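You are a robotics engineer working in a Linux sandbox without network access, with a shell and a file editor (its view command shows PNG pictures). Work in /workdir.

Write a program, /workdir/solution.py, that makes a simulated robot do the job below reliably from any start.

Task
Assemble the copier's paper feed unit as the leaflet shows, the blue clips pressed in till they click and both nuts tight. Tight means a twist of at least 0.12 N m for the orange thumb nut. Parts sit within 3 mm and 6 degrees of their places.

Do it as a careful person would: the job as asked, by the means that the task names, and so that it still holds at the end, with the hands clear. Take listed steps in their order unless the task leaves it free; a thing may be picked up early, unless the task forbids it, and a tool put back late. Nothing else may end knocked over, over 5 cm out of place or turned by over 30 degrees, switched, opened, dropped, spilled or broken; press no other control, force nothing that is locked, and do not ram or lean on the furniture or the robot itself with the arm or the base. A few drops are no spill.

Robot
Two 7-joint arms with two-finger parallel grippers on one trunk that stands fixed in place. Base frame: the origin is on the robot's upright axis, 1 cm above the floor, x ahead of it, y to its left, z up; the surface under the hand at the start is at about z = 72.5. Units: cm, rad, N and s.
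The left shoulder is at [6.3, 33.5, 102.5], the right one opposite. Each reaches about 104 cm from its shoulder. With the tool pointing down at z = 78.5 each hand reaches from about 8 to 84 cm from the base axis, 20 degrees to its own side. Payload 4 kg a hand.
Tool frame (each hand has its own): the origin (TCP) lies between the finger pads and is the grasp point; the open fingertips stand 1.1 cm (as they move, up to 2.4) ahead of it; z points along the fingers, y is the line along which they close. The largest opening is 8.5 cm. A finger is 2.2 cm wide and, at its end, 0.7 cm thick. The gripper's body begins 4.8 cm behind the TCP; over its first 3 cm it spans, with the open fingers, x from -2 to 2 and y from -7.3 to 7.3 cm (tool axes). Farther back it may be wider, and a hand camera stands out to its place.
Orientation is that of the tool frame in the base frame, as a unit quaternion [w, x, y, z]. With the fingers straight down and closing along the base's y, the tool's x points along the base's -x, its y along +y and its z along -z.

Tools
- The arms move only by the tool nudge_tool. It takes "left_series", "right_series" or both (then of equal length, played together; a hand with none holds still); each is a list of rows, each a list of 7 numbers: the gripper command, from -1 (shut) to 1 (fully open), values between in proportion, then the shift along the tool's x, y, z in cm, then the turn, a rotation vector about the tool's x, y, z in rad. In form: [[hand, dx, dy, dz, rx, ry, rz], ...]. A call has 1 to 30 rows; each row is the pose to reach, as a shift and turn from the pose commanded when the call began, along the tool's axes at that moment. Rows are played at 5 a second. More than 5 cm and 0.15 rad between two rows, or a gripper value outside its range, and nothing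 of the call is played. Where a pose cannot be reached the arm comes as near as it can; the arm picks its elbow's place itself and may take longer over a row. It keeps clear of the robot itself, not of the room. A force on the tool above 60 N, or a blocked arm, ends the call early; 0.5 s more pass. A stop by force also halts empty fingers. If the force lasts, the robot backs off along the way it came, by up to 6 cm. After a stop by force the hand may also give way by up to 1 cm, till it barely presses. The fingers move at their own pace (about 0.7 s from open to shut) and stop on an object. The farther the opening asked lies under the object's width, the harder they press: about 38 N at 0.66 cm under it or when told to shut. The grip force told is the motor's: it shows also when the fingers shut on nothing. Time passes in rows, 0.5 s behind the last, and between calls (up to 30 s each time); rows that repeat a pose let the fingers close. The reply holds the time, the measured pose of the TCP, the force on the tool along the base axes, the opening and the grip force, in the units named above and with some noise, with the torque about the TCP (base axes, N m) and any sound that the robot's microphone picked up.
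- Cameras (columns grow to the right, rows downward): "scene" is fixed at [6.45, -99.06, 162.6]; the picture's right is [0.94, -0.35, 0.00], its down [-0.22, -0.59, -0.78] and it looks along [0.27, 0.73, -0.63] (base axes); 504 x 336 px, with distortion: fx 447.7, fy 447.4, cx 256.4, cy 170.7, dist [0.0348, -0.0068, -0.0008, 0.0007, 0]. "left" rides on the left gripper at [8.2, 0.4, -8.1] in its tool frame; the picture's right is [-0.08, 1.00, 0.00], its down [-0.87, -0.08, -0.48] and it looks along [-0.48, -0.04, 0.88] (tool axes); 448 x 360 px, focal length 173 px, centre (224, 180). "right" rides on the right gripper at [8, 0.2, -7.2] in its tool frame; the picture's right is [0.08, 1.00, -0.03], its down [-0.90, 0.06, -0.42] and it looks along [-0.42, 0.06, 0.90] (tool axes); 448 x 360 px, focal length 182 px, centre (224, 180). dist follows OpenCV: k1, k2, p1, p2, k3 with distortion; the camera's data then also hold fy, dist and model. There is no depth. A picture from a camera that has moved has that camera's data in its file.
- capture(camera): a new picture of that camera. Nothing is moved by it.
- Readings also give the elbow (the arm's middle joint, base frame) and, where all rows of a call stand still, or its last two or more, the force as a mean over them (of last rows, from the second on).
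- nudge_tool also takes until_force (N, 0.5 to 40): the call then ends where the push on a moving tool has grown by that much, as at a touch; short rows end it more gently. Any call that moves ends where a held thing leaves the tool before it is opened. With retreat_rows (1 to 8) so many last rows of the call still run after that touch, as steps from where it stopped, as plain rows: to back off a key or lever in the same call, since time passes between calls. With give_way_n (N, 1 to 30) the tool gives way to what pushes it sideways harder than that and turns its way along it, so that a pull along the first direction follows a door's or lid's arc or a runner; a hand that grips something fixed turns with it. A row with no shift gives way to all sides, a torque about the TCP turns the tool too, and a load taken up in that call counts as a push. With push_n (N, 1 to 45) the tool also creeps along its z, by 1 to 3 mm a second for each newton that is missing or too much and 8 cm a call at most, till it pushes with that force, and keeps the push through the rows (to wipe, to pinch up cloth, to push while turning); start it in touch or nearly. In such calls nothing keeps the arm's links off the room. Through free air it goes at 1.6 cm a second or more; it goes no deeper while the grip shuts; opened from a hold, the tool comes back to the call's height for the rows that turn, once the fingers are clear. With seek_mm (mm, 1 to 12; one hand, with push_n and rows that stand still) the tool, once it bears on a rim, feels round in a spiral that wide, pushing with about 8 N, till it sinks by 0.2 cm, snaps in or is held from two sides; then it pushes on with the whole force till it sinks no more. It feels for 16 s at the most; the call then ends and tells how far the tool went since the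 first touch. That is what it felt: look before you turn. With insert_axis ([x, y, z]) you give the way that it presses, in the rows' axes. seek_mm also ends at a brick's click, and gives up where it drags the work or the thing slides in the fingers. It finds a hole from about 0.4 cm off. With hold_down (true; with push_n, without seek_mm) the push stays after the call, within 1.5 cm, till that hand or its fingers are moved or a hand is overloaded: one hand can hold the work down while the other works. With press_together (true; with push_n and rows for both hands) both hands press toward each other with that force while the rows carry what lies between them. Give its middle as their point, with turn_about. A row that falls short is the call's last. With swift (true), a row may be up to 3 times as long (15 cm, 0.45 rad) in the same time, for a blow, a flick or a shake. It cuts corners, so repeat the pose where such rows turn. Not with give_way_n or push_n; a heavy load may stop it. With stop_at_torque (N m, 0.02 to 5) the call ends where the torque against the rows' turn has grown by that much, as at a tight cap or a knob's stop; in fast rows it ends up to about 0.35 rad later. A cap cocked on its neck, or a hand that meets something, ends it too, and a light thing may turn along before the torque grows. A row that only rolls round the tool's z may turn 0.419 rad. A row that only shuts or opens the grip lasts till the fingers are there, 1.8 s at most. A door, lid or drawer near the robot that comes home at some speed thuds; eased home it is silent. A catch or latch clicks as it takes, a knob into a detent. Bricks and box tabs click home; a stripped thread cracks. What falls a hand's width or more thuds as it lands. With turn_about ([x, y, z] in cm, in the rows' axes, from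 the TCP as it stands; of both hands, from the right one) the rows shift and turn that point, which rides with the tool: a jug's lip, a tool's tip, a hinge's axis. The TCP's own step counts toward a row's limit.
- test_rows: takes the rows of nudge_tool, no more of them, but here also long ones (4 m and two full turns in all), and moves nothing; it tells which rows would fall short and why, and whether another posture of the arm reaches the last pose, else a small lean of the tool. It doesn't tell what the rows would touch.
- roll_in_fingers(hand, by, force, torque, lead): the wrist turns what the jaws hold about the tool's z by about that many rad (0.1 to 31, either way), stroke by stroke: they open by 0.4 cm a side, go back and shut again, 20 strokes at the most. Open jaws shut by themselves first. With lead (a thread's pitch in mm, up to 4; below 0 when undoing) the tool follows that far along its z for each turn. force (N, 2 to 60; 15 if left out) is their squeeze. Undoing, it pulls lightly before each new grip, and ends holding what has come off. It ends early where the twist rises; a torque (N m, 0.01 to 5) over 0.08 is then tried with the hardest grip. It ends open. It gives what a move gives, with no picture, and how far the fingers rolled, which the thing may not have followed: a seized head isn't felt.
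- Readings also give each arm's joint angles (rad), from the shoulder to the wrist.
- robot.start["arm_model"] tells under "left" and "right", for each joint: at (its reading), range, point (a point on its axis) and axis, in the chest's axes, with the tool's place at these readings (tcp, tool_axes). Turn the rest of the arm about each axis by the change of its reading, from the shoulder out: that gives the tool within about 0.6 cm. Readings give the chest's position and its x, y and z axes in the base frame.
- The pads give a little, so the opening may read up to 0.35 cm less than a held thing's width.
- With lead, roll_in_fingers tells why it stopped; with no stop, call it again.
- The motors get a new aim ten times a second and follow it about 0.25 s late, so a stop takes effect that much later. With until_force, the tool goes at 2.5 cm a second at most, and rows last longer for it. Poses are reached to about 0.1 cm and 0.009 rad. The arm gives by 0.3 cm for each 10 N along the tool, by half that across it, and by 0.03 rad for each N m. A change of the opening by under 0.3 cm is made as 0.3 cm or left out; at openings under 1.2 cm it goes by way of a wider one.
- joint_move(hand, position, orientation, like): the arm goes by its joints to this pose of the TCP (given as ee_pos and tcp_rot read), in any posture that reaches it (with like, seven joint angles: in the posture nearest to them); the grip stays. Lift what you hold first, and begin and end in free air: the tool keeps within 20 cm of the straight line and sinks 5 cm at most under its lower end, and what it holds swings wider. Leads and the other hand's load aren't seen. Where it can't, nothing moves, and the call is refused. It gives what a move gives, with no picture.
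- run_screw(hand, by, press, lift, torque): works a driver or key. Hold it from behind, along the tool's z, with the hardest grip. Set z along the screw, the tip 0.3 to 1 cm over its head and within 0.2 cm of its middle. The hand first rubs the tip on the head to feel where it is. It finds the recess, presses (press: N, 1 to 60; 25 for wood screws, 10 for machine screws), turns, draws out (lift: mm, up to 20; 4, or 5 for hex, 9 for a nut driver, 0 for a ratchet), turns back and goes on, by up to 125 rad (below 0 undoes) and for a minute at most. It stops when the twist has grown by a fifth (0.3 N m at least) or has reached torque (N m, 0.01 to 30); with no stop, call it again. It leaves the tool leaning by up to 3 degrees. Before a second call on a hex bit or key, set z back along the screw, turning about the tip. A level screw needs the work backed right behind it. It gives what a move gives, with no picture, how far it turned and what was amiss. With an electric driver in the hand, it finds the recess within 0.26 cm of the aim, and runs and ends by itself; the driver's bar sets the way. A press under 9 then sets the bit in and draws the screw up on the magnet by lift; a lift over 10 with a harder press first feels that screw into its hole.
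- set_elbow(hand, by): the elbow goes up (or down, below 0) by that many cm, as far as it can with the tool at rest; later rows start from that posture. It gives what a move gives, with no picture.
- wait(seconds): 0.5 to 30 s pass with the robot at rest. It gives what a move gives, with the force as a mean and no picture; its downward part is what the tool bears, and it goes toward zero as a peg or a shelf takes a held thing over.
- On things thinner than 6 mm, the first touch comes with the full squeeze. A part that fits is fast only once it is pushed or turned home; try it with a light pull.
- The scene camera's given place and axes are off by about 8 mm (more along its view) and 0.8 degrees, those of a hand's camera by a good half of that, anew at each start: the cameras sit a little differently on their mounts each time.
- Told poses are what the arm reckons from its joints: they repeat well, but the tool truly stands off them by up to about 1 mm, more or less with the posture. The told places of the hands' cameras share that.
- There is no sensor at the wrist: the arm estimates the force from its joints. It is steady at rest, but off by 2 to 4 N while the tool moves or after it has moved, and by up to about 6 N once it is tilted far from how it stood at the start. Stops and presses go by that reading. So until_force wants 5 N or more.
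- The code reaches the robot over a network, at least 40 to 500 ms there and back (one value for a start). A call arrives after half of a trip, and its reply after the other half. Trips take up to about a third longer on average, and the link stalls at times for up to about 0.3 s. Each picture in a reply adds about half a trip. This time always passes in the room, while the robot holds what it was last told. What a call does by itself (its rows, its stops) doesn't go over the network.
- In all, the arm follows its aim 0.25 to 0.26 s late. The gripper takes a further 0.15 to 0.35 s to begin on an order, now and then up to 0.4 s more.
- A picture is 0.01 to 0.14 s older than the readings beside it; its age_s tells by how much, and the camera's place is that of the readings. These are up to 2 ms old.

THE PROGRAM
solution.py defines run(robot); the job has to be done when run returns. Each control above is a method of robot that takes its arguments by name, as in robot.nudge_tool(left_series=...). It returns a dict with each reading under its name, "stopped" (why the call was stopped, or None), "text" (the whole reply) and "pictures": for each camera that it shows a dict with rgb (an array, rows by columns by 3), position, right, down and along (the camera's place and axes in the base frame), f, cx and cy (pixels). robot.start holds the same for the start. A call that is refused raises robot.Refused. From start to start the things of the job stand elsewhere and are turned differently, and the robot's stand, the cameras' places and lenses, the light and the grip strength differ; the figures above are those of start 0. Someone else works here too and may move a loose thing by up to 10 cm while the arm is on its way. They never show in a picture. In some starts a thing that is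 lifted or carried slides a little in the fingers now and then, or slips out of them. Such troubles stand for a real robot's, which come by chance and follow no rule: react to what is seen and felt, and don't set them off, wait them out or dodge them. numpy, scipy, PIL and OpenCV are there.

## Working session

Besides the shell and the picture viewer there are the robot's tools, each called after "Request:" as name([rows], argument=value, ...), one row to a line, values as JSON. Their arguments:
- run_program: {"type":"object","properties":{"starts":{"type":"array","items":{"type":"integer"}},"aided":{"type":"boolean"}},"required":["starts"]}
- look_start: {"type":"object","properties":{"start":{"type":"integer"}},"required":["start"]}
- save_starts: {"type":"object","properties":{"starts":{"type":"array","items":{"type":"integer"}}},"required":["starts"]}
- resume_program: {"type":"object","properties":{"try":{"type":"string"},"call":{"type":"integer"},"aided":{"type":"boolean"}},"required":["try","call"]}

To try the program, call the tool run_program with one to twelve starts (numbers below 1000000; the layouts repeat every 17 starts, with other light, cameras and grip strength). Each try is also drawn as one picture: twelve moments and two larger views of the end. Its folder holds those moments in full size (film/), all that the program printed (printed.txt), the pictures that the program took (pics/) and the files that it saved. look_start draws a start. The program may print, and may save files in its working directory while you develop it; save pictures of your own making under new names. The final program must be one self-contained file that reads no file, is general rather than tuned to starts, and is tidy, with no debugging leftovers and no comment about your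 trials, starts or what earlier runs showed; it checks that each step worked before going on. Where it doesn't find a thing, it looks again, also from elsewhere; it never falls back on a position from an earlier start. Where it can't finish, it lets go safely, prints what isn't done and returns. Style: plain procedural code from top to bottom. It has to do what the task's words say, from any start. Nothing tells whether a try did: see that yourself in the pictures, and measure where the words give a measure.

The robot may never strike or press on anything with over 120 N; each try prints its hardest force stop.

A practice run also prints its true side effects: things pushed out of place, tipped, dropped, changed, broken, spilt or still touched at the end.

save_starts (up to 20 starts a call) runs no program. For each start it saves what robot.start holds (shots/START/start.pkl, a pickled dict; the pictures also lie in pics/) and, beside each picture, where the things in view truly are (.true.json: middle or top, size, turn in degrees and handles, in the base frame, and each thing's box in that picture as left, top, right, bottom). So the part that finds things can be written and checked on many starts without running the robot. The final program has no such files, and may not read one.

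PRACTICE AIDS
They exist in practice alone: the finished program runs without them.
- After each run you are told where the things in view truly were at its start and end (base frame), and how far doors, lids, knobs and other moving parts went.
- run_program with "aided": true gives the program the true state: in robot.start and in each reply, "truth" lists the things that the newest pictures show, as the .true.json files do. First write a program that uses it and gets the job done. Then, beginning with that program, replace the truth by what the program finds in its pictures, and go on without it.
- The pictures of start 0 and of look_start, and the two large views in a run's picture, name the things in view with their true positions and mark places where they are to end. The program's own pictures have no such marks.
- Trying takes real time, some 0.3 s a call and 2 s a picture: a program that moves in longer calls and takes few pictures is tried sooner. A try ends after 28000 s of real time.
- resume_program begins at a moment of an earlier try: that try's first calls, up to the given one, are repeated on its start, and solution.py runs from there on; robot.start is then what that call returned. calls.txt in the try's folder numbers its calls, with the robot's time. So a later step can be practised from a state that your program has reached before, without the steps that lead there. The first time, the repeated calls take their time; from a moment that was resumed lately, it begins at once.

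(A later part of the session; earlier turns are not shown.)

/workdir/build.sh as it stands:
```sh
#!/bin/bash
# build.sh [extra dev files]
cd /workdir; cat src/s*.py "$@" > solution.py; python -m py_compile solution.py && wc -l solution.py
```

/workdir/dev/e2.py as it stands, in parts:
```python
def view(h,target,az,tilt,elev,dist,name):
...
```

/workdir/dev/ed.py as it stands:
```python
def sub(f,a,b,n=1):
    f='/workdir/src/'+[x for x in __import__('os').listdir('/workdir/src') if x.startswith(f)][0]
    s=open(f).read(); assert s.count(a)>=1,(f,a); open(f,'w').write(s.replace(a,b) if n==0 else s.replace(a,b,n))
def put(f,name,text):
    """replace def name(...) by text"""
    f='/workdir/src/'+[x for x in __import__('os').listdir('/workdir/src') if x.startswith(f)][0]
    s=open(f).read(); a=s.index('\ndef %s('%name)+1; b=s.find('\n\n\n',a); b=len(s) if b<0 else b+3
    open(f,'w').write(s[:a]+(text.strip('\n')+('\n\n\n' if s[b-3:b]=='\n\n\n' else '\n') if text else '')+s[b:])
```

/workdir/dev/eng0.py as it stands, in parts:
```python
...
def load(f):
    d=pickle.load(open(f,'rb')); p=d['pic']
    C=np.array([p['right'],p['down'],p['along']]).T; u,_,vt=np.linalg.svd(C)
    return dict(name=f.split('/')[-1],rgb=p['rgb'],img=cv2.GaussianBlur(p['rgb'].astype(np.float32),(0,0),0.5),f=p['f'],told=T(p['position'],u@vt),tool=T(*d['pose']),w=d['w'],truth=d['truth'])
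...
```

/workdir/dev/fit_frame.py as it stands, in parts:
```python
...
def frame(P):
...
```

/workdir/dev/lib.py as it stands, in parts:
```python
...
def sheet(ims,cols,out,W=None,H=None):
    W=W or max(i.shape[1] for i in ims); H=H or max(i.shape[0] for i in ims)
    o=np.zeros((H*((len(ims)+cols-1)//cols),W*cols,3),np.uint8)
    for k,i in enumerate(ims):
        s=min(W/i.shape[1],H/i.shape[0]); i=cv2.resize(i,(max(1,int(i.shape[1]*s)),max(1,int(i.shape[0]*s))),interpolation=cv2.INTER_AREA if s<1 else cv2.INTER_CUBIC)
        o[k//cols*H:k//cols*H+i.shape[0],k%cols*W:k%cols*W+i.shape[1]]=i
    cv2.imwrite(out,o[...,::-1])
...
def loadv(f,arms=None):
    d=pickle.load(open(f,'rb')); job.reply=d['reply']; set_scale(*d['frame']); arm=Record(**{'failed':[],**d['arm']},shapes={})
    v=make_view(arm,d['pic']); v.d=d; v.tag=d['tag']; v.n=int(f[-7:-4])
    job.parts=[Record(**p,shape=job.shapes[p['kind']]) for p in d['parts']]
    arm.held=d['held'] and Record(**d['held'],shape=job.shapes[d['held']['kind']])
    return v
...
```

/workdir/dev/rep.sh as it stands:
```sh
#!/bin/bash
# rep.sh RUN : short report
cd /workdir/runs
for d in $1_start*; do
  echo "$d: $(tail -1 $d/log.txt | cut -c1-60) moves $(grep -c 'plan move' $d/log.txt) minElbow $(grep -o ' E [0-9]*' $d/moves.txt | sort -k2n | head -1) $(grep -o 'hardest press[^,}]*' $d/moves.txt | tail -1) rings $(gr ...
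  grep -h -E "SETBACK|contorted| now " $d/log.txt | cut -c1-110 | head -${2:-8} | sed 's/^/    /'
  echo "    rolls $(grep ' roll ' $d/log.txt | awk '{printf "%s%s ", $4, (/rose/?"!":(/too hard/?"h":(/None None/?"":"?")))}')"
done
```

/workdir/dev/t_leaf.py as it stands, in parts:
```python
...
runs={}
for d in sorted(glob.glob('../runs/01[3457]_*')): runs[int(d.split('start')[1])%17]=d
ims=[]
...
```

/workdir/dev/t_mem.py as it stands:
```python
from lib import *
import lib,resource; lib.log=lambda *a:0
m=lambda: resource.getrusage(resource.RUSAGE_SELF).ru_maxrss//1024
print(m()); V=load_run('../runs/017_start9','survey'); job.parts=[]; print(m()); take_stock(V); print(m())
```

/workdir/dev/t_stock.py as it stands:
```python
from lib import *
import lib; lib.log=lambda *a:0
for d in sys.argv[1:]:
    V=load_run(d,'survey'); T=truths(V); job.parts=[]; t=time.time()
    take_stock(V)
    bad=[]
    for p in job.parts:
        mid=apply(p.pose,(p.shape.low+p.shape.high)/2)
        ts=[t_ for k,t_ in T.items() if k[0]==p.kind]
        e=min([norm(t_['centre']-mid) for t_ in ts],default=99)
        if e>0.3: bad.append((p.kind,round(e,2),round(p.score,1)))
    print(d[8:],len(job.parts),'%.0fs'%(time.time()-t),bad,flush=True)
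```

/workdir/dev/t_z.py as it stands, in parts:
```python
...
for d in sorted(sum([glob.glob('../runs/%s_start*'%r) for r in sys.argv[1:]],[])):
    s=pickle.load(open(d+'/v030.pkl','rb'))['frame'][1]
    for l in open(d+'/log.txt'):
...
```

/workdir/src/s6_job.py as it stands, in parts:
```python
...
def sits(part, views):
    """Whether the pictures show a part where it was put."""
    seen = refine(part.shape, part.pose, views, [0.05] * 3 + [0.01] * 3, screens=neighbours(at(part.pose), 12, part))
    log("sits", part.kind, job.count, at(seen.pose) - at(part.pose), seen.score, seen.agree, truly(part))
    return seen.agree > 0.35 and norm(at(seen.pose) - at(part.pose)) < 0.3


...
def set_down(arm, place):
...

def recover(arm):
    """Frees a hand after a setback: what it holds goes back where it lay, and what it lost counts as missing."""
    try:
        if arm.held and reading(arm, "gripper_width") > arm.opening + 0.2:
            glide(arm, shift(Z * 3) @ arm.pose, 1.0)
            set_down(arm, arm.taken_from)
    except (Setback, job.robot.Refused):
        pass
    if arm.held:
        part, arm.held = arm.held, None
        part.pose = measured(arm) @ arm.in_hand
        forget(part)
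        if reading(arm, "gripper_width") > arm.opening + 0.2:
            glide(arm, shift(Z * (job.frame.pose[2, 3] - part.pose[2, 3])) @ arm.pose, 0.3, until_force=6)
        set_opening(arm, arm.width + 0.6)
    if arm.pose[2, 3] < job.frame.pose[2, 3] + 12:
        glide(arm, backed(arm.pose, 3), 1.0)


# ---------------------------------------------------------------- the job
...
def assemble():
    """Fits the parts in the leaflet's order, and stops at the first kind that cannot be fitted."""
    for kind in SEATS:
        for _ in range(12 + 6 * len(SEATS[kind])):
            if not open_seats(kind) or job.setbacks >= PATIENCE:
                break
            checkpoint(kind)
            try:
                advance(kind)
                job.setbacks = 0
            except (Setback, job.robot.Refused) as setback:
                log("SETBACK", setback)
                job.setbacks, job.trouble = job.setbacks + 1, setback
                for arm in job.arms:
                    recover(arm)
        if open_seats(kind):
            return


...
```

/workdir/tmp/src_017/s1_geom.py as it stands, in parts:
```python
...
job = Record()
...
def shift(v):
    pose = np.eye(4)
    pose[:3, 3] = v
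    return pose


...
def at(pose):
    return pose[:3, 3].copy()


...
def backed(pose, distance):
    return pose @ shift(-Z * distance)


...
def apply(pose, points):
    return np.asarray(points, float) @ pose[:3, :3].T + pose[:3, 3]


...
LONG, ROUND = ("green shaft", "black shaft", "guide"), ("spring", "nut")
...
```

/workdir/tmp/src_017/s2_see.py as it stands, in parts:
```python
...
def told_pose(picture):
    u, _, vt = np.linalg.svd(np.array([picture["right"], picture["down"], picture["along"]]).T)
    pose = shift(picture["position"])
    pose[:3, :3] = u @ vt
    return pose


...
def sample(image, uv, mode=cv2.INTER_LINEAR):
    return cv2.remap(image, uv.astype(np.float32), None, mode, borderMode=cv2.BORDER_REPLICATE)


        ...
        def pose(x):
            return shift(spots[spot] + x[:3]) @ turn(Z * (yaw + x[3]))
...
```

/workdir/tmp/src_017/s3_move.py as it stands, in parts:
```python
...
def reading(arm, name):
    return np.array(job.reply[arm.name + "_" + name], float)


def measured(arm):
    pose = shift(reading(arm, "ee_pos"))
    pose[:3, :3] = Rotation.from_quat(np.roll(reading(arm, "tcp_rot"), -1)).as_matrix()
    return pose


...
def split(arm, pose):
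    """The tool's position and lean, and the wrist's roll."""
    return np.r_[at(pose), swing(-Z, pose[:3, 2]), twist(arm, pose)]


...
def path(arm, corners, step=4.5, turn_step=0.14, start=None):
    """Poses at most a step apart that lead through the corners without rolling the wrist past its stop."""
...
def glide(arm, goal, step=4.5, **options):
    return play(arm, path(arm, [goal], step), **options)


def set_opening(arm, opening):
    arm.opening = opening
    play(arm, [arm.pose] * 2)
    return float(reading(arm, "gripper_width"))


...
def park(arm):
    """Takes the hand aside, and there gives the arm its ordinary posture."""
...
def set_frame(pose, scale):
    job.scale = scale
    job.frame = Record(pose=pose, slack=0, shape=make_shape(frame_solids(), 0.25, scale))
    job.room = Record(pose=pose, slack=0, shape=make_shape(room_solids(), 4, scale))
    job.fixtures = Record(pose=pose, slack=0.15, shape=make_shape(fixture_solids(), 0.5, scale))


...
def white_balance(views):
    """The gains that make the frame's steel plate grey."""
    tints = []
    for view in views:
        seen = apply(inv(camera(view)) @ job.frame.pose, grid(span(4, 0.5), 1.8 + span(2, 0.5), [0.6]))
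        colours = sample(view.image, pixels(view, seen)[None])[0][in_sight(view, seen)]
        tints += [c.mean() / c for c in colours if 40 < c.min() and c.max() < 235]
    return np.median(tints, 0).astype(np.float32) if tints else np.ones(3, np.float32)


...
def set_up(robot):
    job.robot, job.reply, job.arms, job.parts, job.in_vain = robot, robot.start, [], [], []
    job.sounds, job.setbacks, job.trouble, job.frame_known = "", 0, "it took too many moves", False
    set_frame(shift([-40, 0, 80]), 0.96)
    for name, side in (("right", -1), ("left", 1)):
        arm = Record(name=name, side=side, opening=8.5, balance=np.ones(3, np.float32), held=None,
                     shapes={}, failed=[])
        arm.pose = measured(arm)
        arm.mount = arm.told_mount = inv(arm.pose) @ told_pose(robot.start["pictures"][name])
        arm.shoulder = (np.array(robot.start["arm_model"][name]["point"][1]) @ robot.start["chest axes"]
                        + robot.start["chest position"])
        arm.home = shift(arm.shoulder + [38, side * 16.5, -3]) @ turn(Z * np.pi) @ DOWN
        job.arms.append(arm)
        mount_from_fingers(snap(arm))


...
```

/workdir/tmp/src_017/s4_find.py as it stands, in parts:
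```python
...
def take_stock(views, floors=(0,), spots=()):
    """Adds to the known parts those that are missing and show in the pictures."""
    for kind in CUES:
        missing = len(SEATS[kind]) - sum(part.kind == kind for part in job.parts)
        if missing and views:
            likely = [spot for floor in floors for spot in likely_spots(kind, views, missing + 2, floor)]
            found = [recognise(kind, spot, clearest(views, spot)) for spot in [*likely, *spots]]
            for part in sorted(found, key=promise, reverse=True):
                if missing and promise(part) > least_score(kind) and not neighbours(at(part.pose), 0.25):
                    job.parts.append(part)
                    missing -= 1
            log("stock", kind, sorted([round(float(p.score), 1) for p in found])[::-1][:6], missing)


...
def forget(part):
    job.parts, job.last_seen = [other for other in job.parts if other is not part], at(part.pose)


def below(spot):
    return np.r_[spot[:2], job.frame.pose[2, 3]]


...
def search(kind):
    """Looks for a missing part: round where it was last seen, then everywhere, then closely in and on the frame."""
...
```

View /workdir/tmp/a.png

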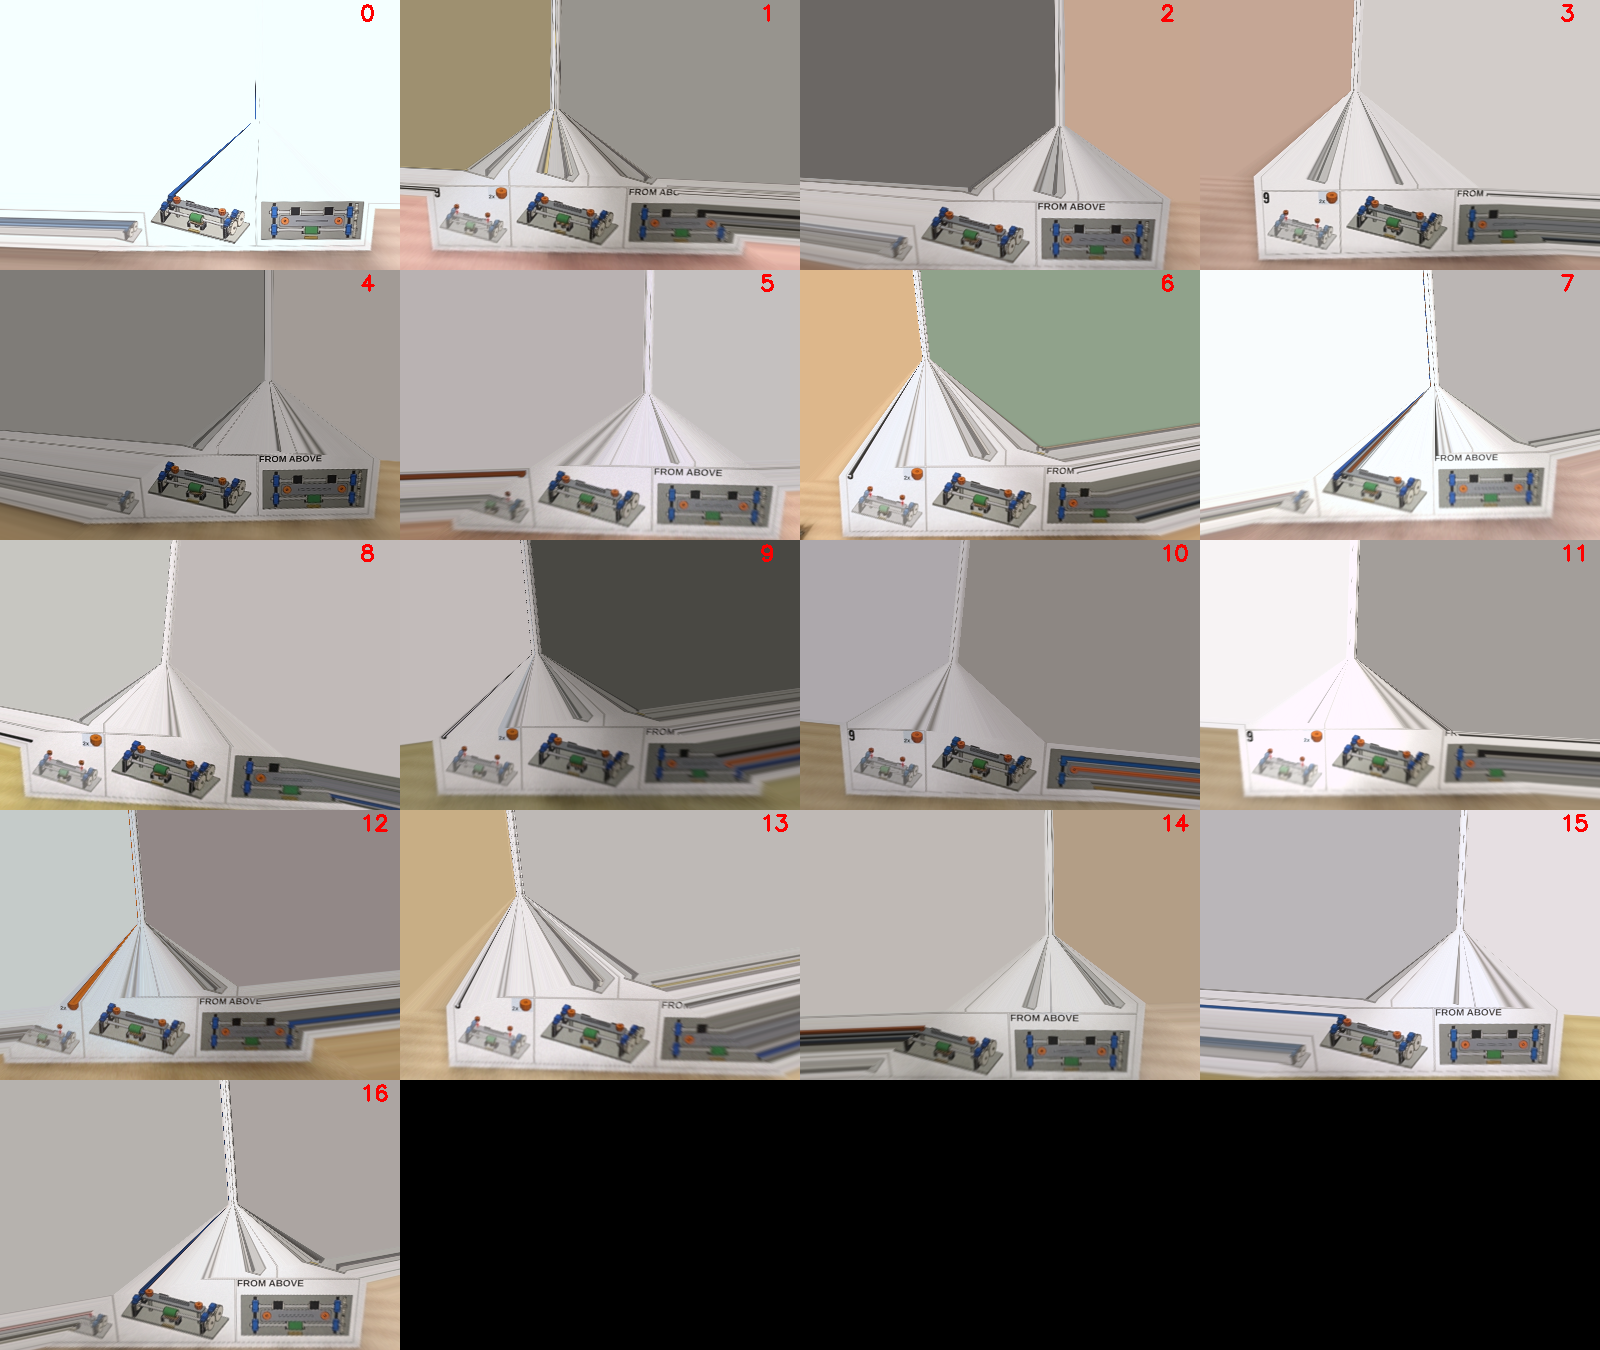

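```bash
cd /workdir/dev; ls ../runs/017_start9/film | head -20; cat > t_leaf2.py <<'EOF'
from lib import *
runs={}
for d in sorted(glob.glob('../runs/01[3457]_*')): runs[int(d.split('start')[1])%17]=d
ims=[]
for L in sorted(runs):
    im=cv2.imread(runs[L]+'/film.png')[600:860,40:400,::-1].copy()
    cv2.putText(im,str(L),(5,20),0,.7,(255,0,0),2); ims.append(im)
sheet(ims,5,'/workdir/tmp/a.png')
EOF
python t_leaf2.py; python -c "
import cv2,glob
print([cv2.imread(f).shape for f in sorted(glob.glob('../runs/017_start9/film/*'))[-3:]])"
```

```text
00_0s.png
01_37s.png
02_75s.png
03_145s.png
04_202s.png
05_284s.png
06_442s.png
07_613s.png
08_801s.png
09_992s.png
10_1188s.png
11_1452s.png
[(400, 640, 3), (400, 640, 3), (400, 640, 3)]
```

```bash
cd /workdir/dev; cat > t_leaf2.py <<'EOF'
from lib import *
runs={}
for d in sorted(glob.glob('../runs/01[3457]_*')): runs[int(d.split('start')[1])%17]=d
ims=[]
for L in sorted(runs):
    im=cv2.imread(sorted(glob.glob(runs[L]+'/film/*'))[-1])[20:290,40:400,::-1].copy()
    cv2.putText(im,str(L),(5,20),0,.7,(255,0,0),2); ims.append(im)
sheet(ims,5,'/workdir/tmp/a.png')
EOF
python t_leaf2.py
```

```text
(no output)
```

View /workdir/tmp/a.png

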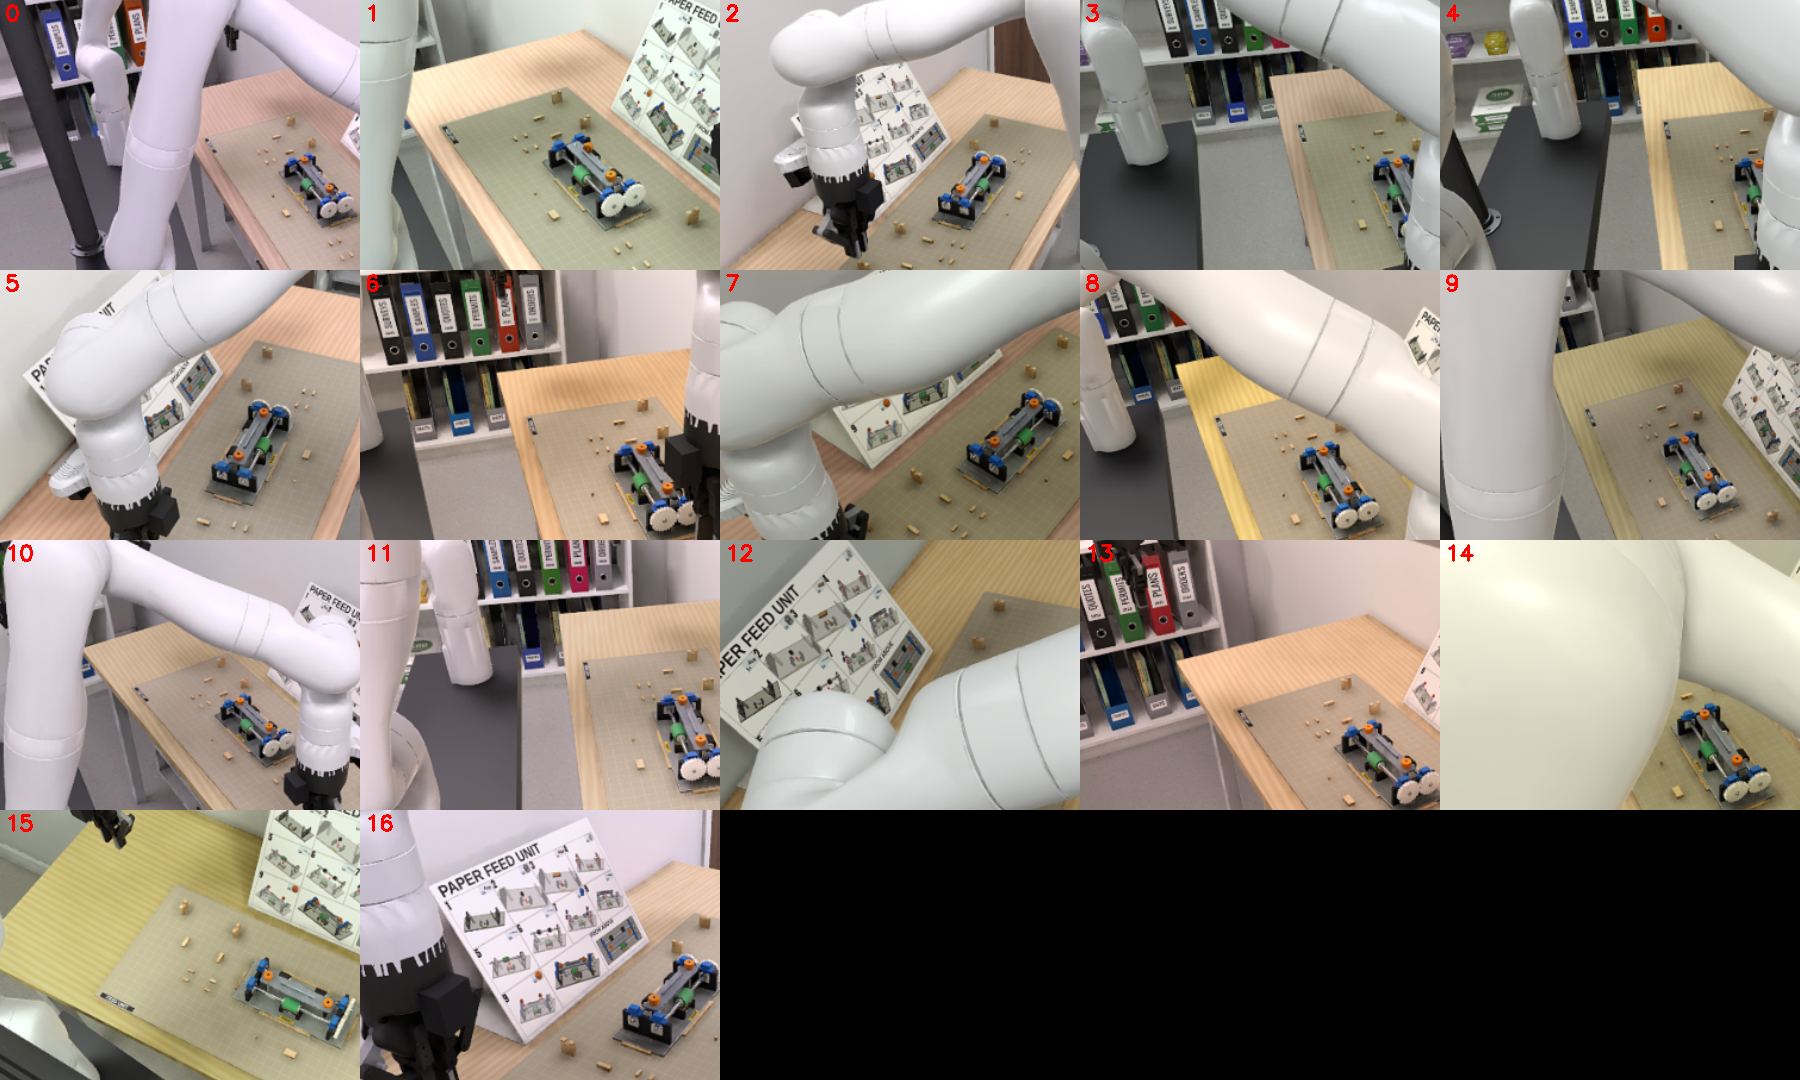

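```bash
cd /workdir/dev; cat > t_leaf.py <<'EOF'
from lib import *
runs={}
for d in sorted(glob.glob('../runs/01[3457]_*')): runs[int(d.split('start')[1])%17]=d
ims=[]
for L in sorted(runs):
    d=runs[L]; loadv(d+'/v030.pkl')
    p=pickle.load(open('../shots/%d/start.pkl'%L,'rb'))['pictures']['scene']
    u,w=np.meshgrid(np.linspace(-30,30,300),np.linspace(1.05,0.2,170))
    P=np.stack([u,18+20.5*w,-1+30*w],-1).reshape(-1,3)
    s=apply(inv(told_pose(p))@job.frame.pose,P*job.scale); uv=s[:,:2]/s[:,2:]*p['f']+[p['cx'],p['cy']]
    im=sample(np.asarray(p['rgb'],np.uint8),uv.reshape(170,300,2),cv2.INTER_CUBIC)
    cv2.putText(im,str(L),(270,20),0,.6,(255,0,0),2); ims.append(im)
sheet(ims,5,'/workdir/tmp/a.png')
EOF
python t_leaf.py
```

```text
(no output)
```

View /workdir/tmp/a.png

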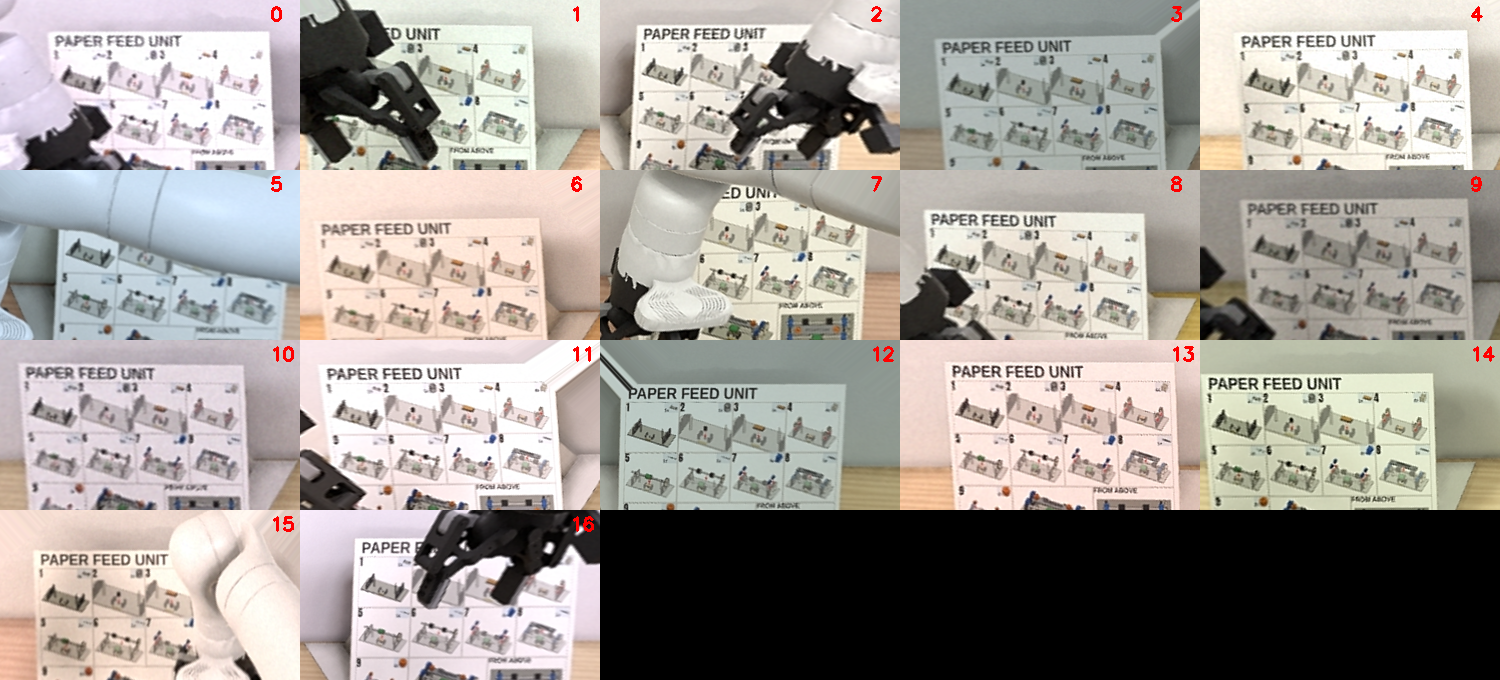

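```bash
cd /workdir; for d in runs/017*; do echo $d $(grep -E " == | ring " $d/log.txt | awk '/==/{k=$4} /ring/{printf "%s:%s ", k, $4}'); done; grep -h " sits " runs/017*/log.txt | python -c "
import sys,re,collections,numpy as np
d=collections.defaultdict(list)
for l in sys.stdin:
    m=re.search(r'sits (\D+) \d+ \[(.*?)\] ([-\d.]+) ([\d.]+)',l)
    d[m[1]].append((float(m[4]),round(float(np.linalg.norm(np.array(m[2].split(),float))),2)))
for k,v in d.items(): print(k,len(v),sorted(v)[:4],max(x[1] for x in v))
"; grep -h " push " runs/017*/log.txt | awk '{print $4,$5}' | sort | uniq -c; grep -h SLID runs/017*/log.txt | cut -c1-200; grep -h " hover " runs/017*/log.txt | awk '{print $(NF-1)}' | sort -n | head -8 | xargs;  grep -h " frame " runs/017*/log.txt | awk '{print $NF}' | sort | head -8 | xargs
```

```text
runs/017_start10 spring:spring bearing:bearing bearing:0.06 bearing:bearing bearing:bearing bearing:0.06 bearing:bearing bearing:0.06 bearing:0.1 clip:0.06
runs/017_start11 spring:spring bearing:bearing bearing:bearing bearing:bearing bearing:bearing
runs/017_start12 spring:spring bearing:bearing bearing:0.06 bearing:0.1 bearing:0.14 bearing:bearing bearing:bearing bearing:bearing bearing:0.06
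runs/017_start14 spring:spring bearing:bearing bearing:bearing bearing:0.06 bearing:0.1 bearing:0.14 bearing:0.18 bearing:bearing bearing:0.06 bearing:bearing green:0.06 green:0.1 green:0.14 clip:0.06 clip:0.1 nut:0.06
runs/017_start16 spring:spring bearing:bearing bearing:bearing bearing:0.06 bearing:0.1 bearing:0.14 bearing:bearing bearing:0.06 bearing:0.1 bearing:bearing bearing:0.06 bearing:0.1 black:0.06 black:0.1 black:0.14 black:0.18 black:0.23 black:0.28
runs/017_start9 spring:spring bearing:bearing bearing:0.06 bearing:0.1 bearing:0.14 bearing:0.18 bearing:bearing bearing:bearing bearing:bearing clip:0.06
spring 6 [(0.5, 0.08), (0.59, 0.05), (0.74, 0.09), (0.76, 0.04)] 0.09
pad 6 [(0.54, 0.13), (0.58, 0.03), (0.61, 0.03), (0.66, 0.08)] 0.13
bearing 24 [(0.6, 0.1), (0.73, 0.02), (0.73, 0.03), (0.8, 0.04)] 0.1
green shaft 6 [(0.57, 0.05), (0.6, 0.1), (0.64, 0.09), (0.66, 0.11)] 0.11
black shaft 6 [(0.6, 0.03), (0.71, 0.06), (0.72, 0.06), (0.78, 0.06)] 0.07
guide 6 [(0.89, 0.05), (0.89, 0.07), (0.91, 0.03), (0.91, 0.11)] 0.11
     18 38 snap
696 c419 hold 108 ([0.04, 0.0, 0.03], -0.0, 7.8, 0.52) ([-0.0, 0.0, 0.2], 0.02, 10.0, 0.78) SLID T[0.0, 0.1, -0.0] t96
778 c463 hold 117 ([0.03, 0.0, 0.02], -0.0, 3.6, 0.59) ([-0.0, -0.0, 0.11], -0.03, 4.8, 0.9) SLID T[0.1, 0.0, -0.1] t0
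0.48 0.51 0.52 0.53 0.53 0.56 0.56 0.57
[0.514] [0.545] [0.551] [0.563] [0.581] [0.599] [0.605] [0.624]
```

```bash
cd /workdir; for d in runs/017*; do echo $d $(grep -o "'heard': '[^']*'" $d/moves.txt | cut -d"'" -f4 | xargs); done; grep -n -A22 "== black" runs/017_start16/log.txt | cut -c1-190; grep -B2 -A2 snap runs/017_start*/moves.txt | grep -v push_n | grep snap | cut -c1-140
```

```text
runs/017_start10 snap snap snap snap
runs/017_start11 snap snap snap snap
runs/017_start12 snap snap snap snap
runs/017_start14 snap snap snap snap
runs/017_start16 snap snap snap snap
runs/017_start9 snap snap snap snap
97:431 c276 == black shaft cpu 46
98-441 c283 inspect black shaft 78 ([26.15, 9.25, 2.74], 0, 0, 11.4, 0.67, 'T[0.1, -0.0, -0.0] t9')
99-441 c284 plan fit right [0.976 0.    1.471] [ 0.    0.   -0.    1.41] [ 0.    -0.     0.     0.848]
100-446 c286 hover 79 [-0.005 -0.027  0.   ] 0.78 1.54
101-453 c289 grip 0.76 0.78 75.8
102-458 c292 hold 80 ([0.02, 0.0, 0.0], 0.0, 11.9, 0.76) ([0.01, 0.0, 0.01], 0.01, 12.0, 0.7)  T[-0.0, 0.1, 0.0] t10
103-458 c292 frame [ 0.006 -0.007 -0.006 -0.     0.    -0.002] [0.889]
104-460 c294 hold 81 ([0.01, -0.0, 0.0], 0.0, 12.2, 0.74) ([0.0, -0.0, -0.0], 0.0, 12.3, 0.73)  T[0.0, 0.1, -0.0] t9
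105-460 c294 frame [ 0.007 -0.01  -0.018 -0.     0.    -0.002] [0.86]
106-464 c296 lowered [-0.048 -0.017  0.863]
107-467 c297 ring 0.06 [ 0.082 -0.027  0.733] [-2.   3.2  1.9]
108-470 c299 lowered [-0.018 -0.067  0.763]
109-472 c300 ring 0.1 [ 0.032 -0.037  0.713] [-2.9  1.4  3.5]
110-475 c301 ring 0.14 [ 0.092 -0.037  0.683] [-1.2  0.3  2.9]
111-478 c303 lowered [ 0.002 -0.047  0.763]
112-481 c304 ring 0.18 [ 0.102 -0.037  0.753] [-1.4  0.9  3.1]
113-484 c305 ring 0.23 [ 0.112 -0.047  0.743] [-2.5  0.8  2.8]
114-487 c306 ring 0.28 [ 0.122 -0.047  0.753] [-2.2  0.7  3.2]
115-490 c309 hold 82 ([-0.0, 0.0, -0.0], -0.0, 11.4, 0.74) ([0.0, 0.0, 0.03], 0.01, 11.7, 0.68)  T[0.0, 0.1, -0.1] t10
116-490 c309 frame [ 0.015 -0.017 -0.006 -0.     0.    -0.002] [0.872]
117-492 c311 hold 83 ([0.0, -0.0, -0.0], 0.0, 11.6, 0.72) ([0.0, -0.0, -0.02], 0.01, 12.4, 0.71)  T[0.1, 0.1, -0.1] t10
118-492 c311 frame [-0.001 -0.022  0.011 -0.     0.    -0.002] [0.889]
119-498 c313 lowered [ 0.03   0.075 -0.032]
runs/017_start11/moves.txt:348 532.7 l nudge 8 {'until_force': 6} [-9.19 -2.31  7.5 ] F [0.2, -1.2, -0.1] w 1.77 78.4 q [0.2, 0.8, -0.7, 1.6
runs/017_start11/moves.txt:461 730.2 r nudge 8 {'until_force': 6} [ 8.65 -2.25  7.51] F [0.2, 0.4, -0.8] w 1.72 69.4 q [0.6, 0.6, 0.2, 1.8, 
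runs/017_start14/moves.txt:366 458.2 r nudge 8 {'until_force': 6} [-9.21  2.33  7.56] F [-0.7, 0.3, -1.1] w 1.76 49.4 q [0.8, 1.0, -0.1, 0.9
runs/017_start14/moves.txt:437 550.1 l nudge 8 {'until_force': 6} [-9.36 -2.34  7.7 ] F [1.7, 2.0, 2.0] w 1.76 58.6 q [-0.1, 0.7, -0.8, 1.9,
runs/017_start14/moves.txt:485 615.1 l nudge 5 {'until_force': 6} [ 9.04 -2.35  7.61] F [1.1, -0.8, -0.3] w 1.76 55.5 q [0.4, 0.8, -0.5, 1.6
runs/017_start14/moves.txt:566 716.3 r nudge 8 {'until_force': 6} [9.12 2.31 7.64] F [1.0, -0.1, -0.6] w 1.76 48.4 q [1.2, 1.0, 1.0, 1.5, -0
```

```bash
cd /workdir/dev; cat > e_.py <<'EOF'
from ed import *
sub('s4','''            log("stock", kind''','''            for view in views:
                view.maps.clear()
            log("stock", kind''')
put('s6','recover','''
def recover(arm):
    """Frees a hand after a setback: what it holds goes back where it lay, and what it lost counts as missing."""
    with suppress(*job.mishaps):
        if holding(arm):
            glide(arm, shift(Z * 3) @ arm.pose, 1.0)
            set_down(arm, arm.taken_from)
    with suppress(*job.mishaps):
        if holding(arm):
            glide(arm, shift(below(at(arm.pose)) - at(arm.pose)) @ arm.pose, 0.3, until_force=6)
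    with suppress(*job.mishaps):
        if arm.held:
            part, arm.held = arm.held, None
            part.pose = measured(arm) @ arm.in_hand
            forget(part)
            set_opening(arm, arm.width + 0.6)
        if arm.pose[2, 3] < job.frame.pose[2, 3] + 12:
            glide(arm, backed(arm.pose, 3), 1.0)
''')
sub('s6','''def recover(arm):''','''def holding(arm):
    return arm.held and reading(arm, "gripper_width") > arm.opening + 0.2


def recover(arm):''')
sub('s6','except (Setback, job.robot.Refused) as setback','except job.mishaps as setback')
sub('s6','''    for arm in job.arms:
        park(arm)
    left''','''    for arm in job.arms:
        with suppress(*job.mishaps):
            park(arm)
    left''')
sub('s3','''    set_frame(shift([-40, 0, 80]), 0.96)
''','''    job.mishaps = Setback, robot.Refused, ValueError, cv2.error
    set_frame(shift([-40, 0, 80]), 0.96)  # out of the way till it is found
''')
EOF
python e_.py
cat > x8.py <<'EOF'

# drop injection
_series, _follow = series, follow
job.drop = None
_rng = None
def follow(arm, corners):
    global _rng
    _rng = _rng or np.random.default_rng(int(abs(job.frame.pose[0, 3]) * 1e4))
    if arm.held and _rng.random() < (0.4 if arm.held.kind in LONG + ("spring", "pad") else 0.17) and norm(at(corners[-1]) - at(arm.pose)) > 5:
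        n = min(len(path(arm, corners)), 21)
        job.drop = int(_rng.integers(0, max(n - 3, 1)))
        log("INJECT", arm.held.kind, job.drop, n)
    return _follow(arm, corners)
def series(arm, poses):
    s = _series(arm, poses)
    if job.drop is not None:
        rows = s[arm.name + "_series"]
        rows += [list(rows[-1]) for _ in range(6)]
        for r in rows[job.drop:job.drop + 4]: r[0] = (arm.width + 1.2) / 4.25 - 1
        job.drop = None
    return s
EOF
sed -i 's/SETBACK|contorted/INJECT|SETBACK|contorted/' rep.sh
cat >> dbg.py <<'EOF'
_log = log
def log(*a):
    if a[0] == "SETBACK" and not isinstance(a[1], Setback):
        import traceback; a += (traceback.format_exc(),)
    _log(*a)
EOF
python t_mem.py; python t_stock.py ../runs/017_start9; cd ..; ./build.sh dev/dbg.py dev/x8.py
```

```text
79
126
307
017_start9 15 24s [('guide', np.float64(0.36), np.float32(24.7)), ('spring', np.float64(0.33), np.float32(2.5))]
1637 solution.py
```

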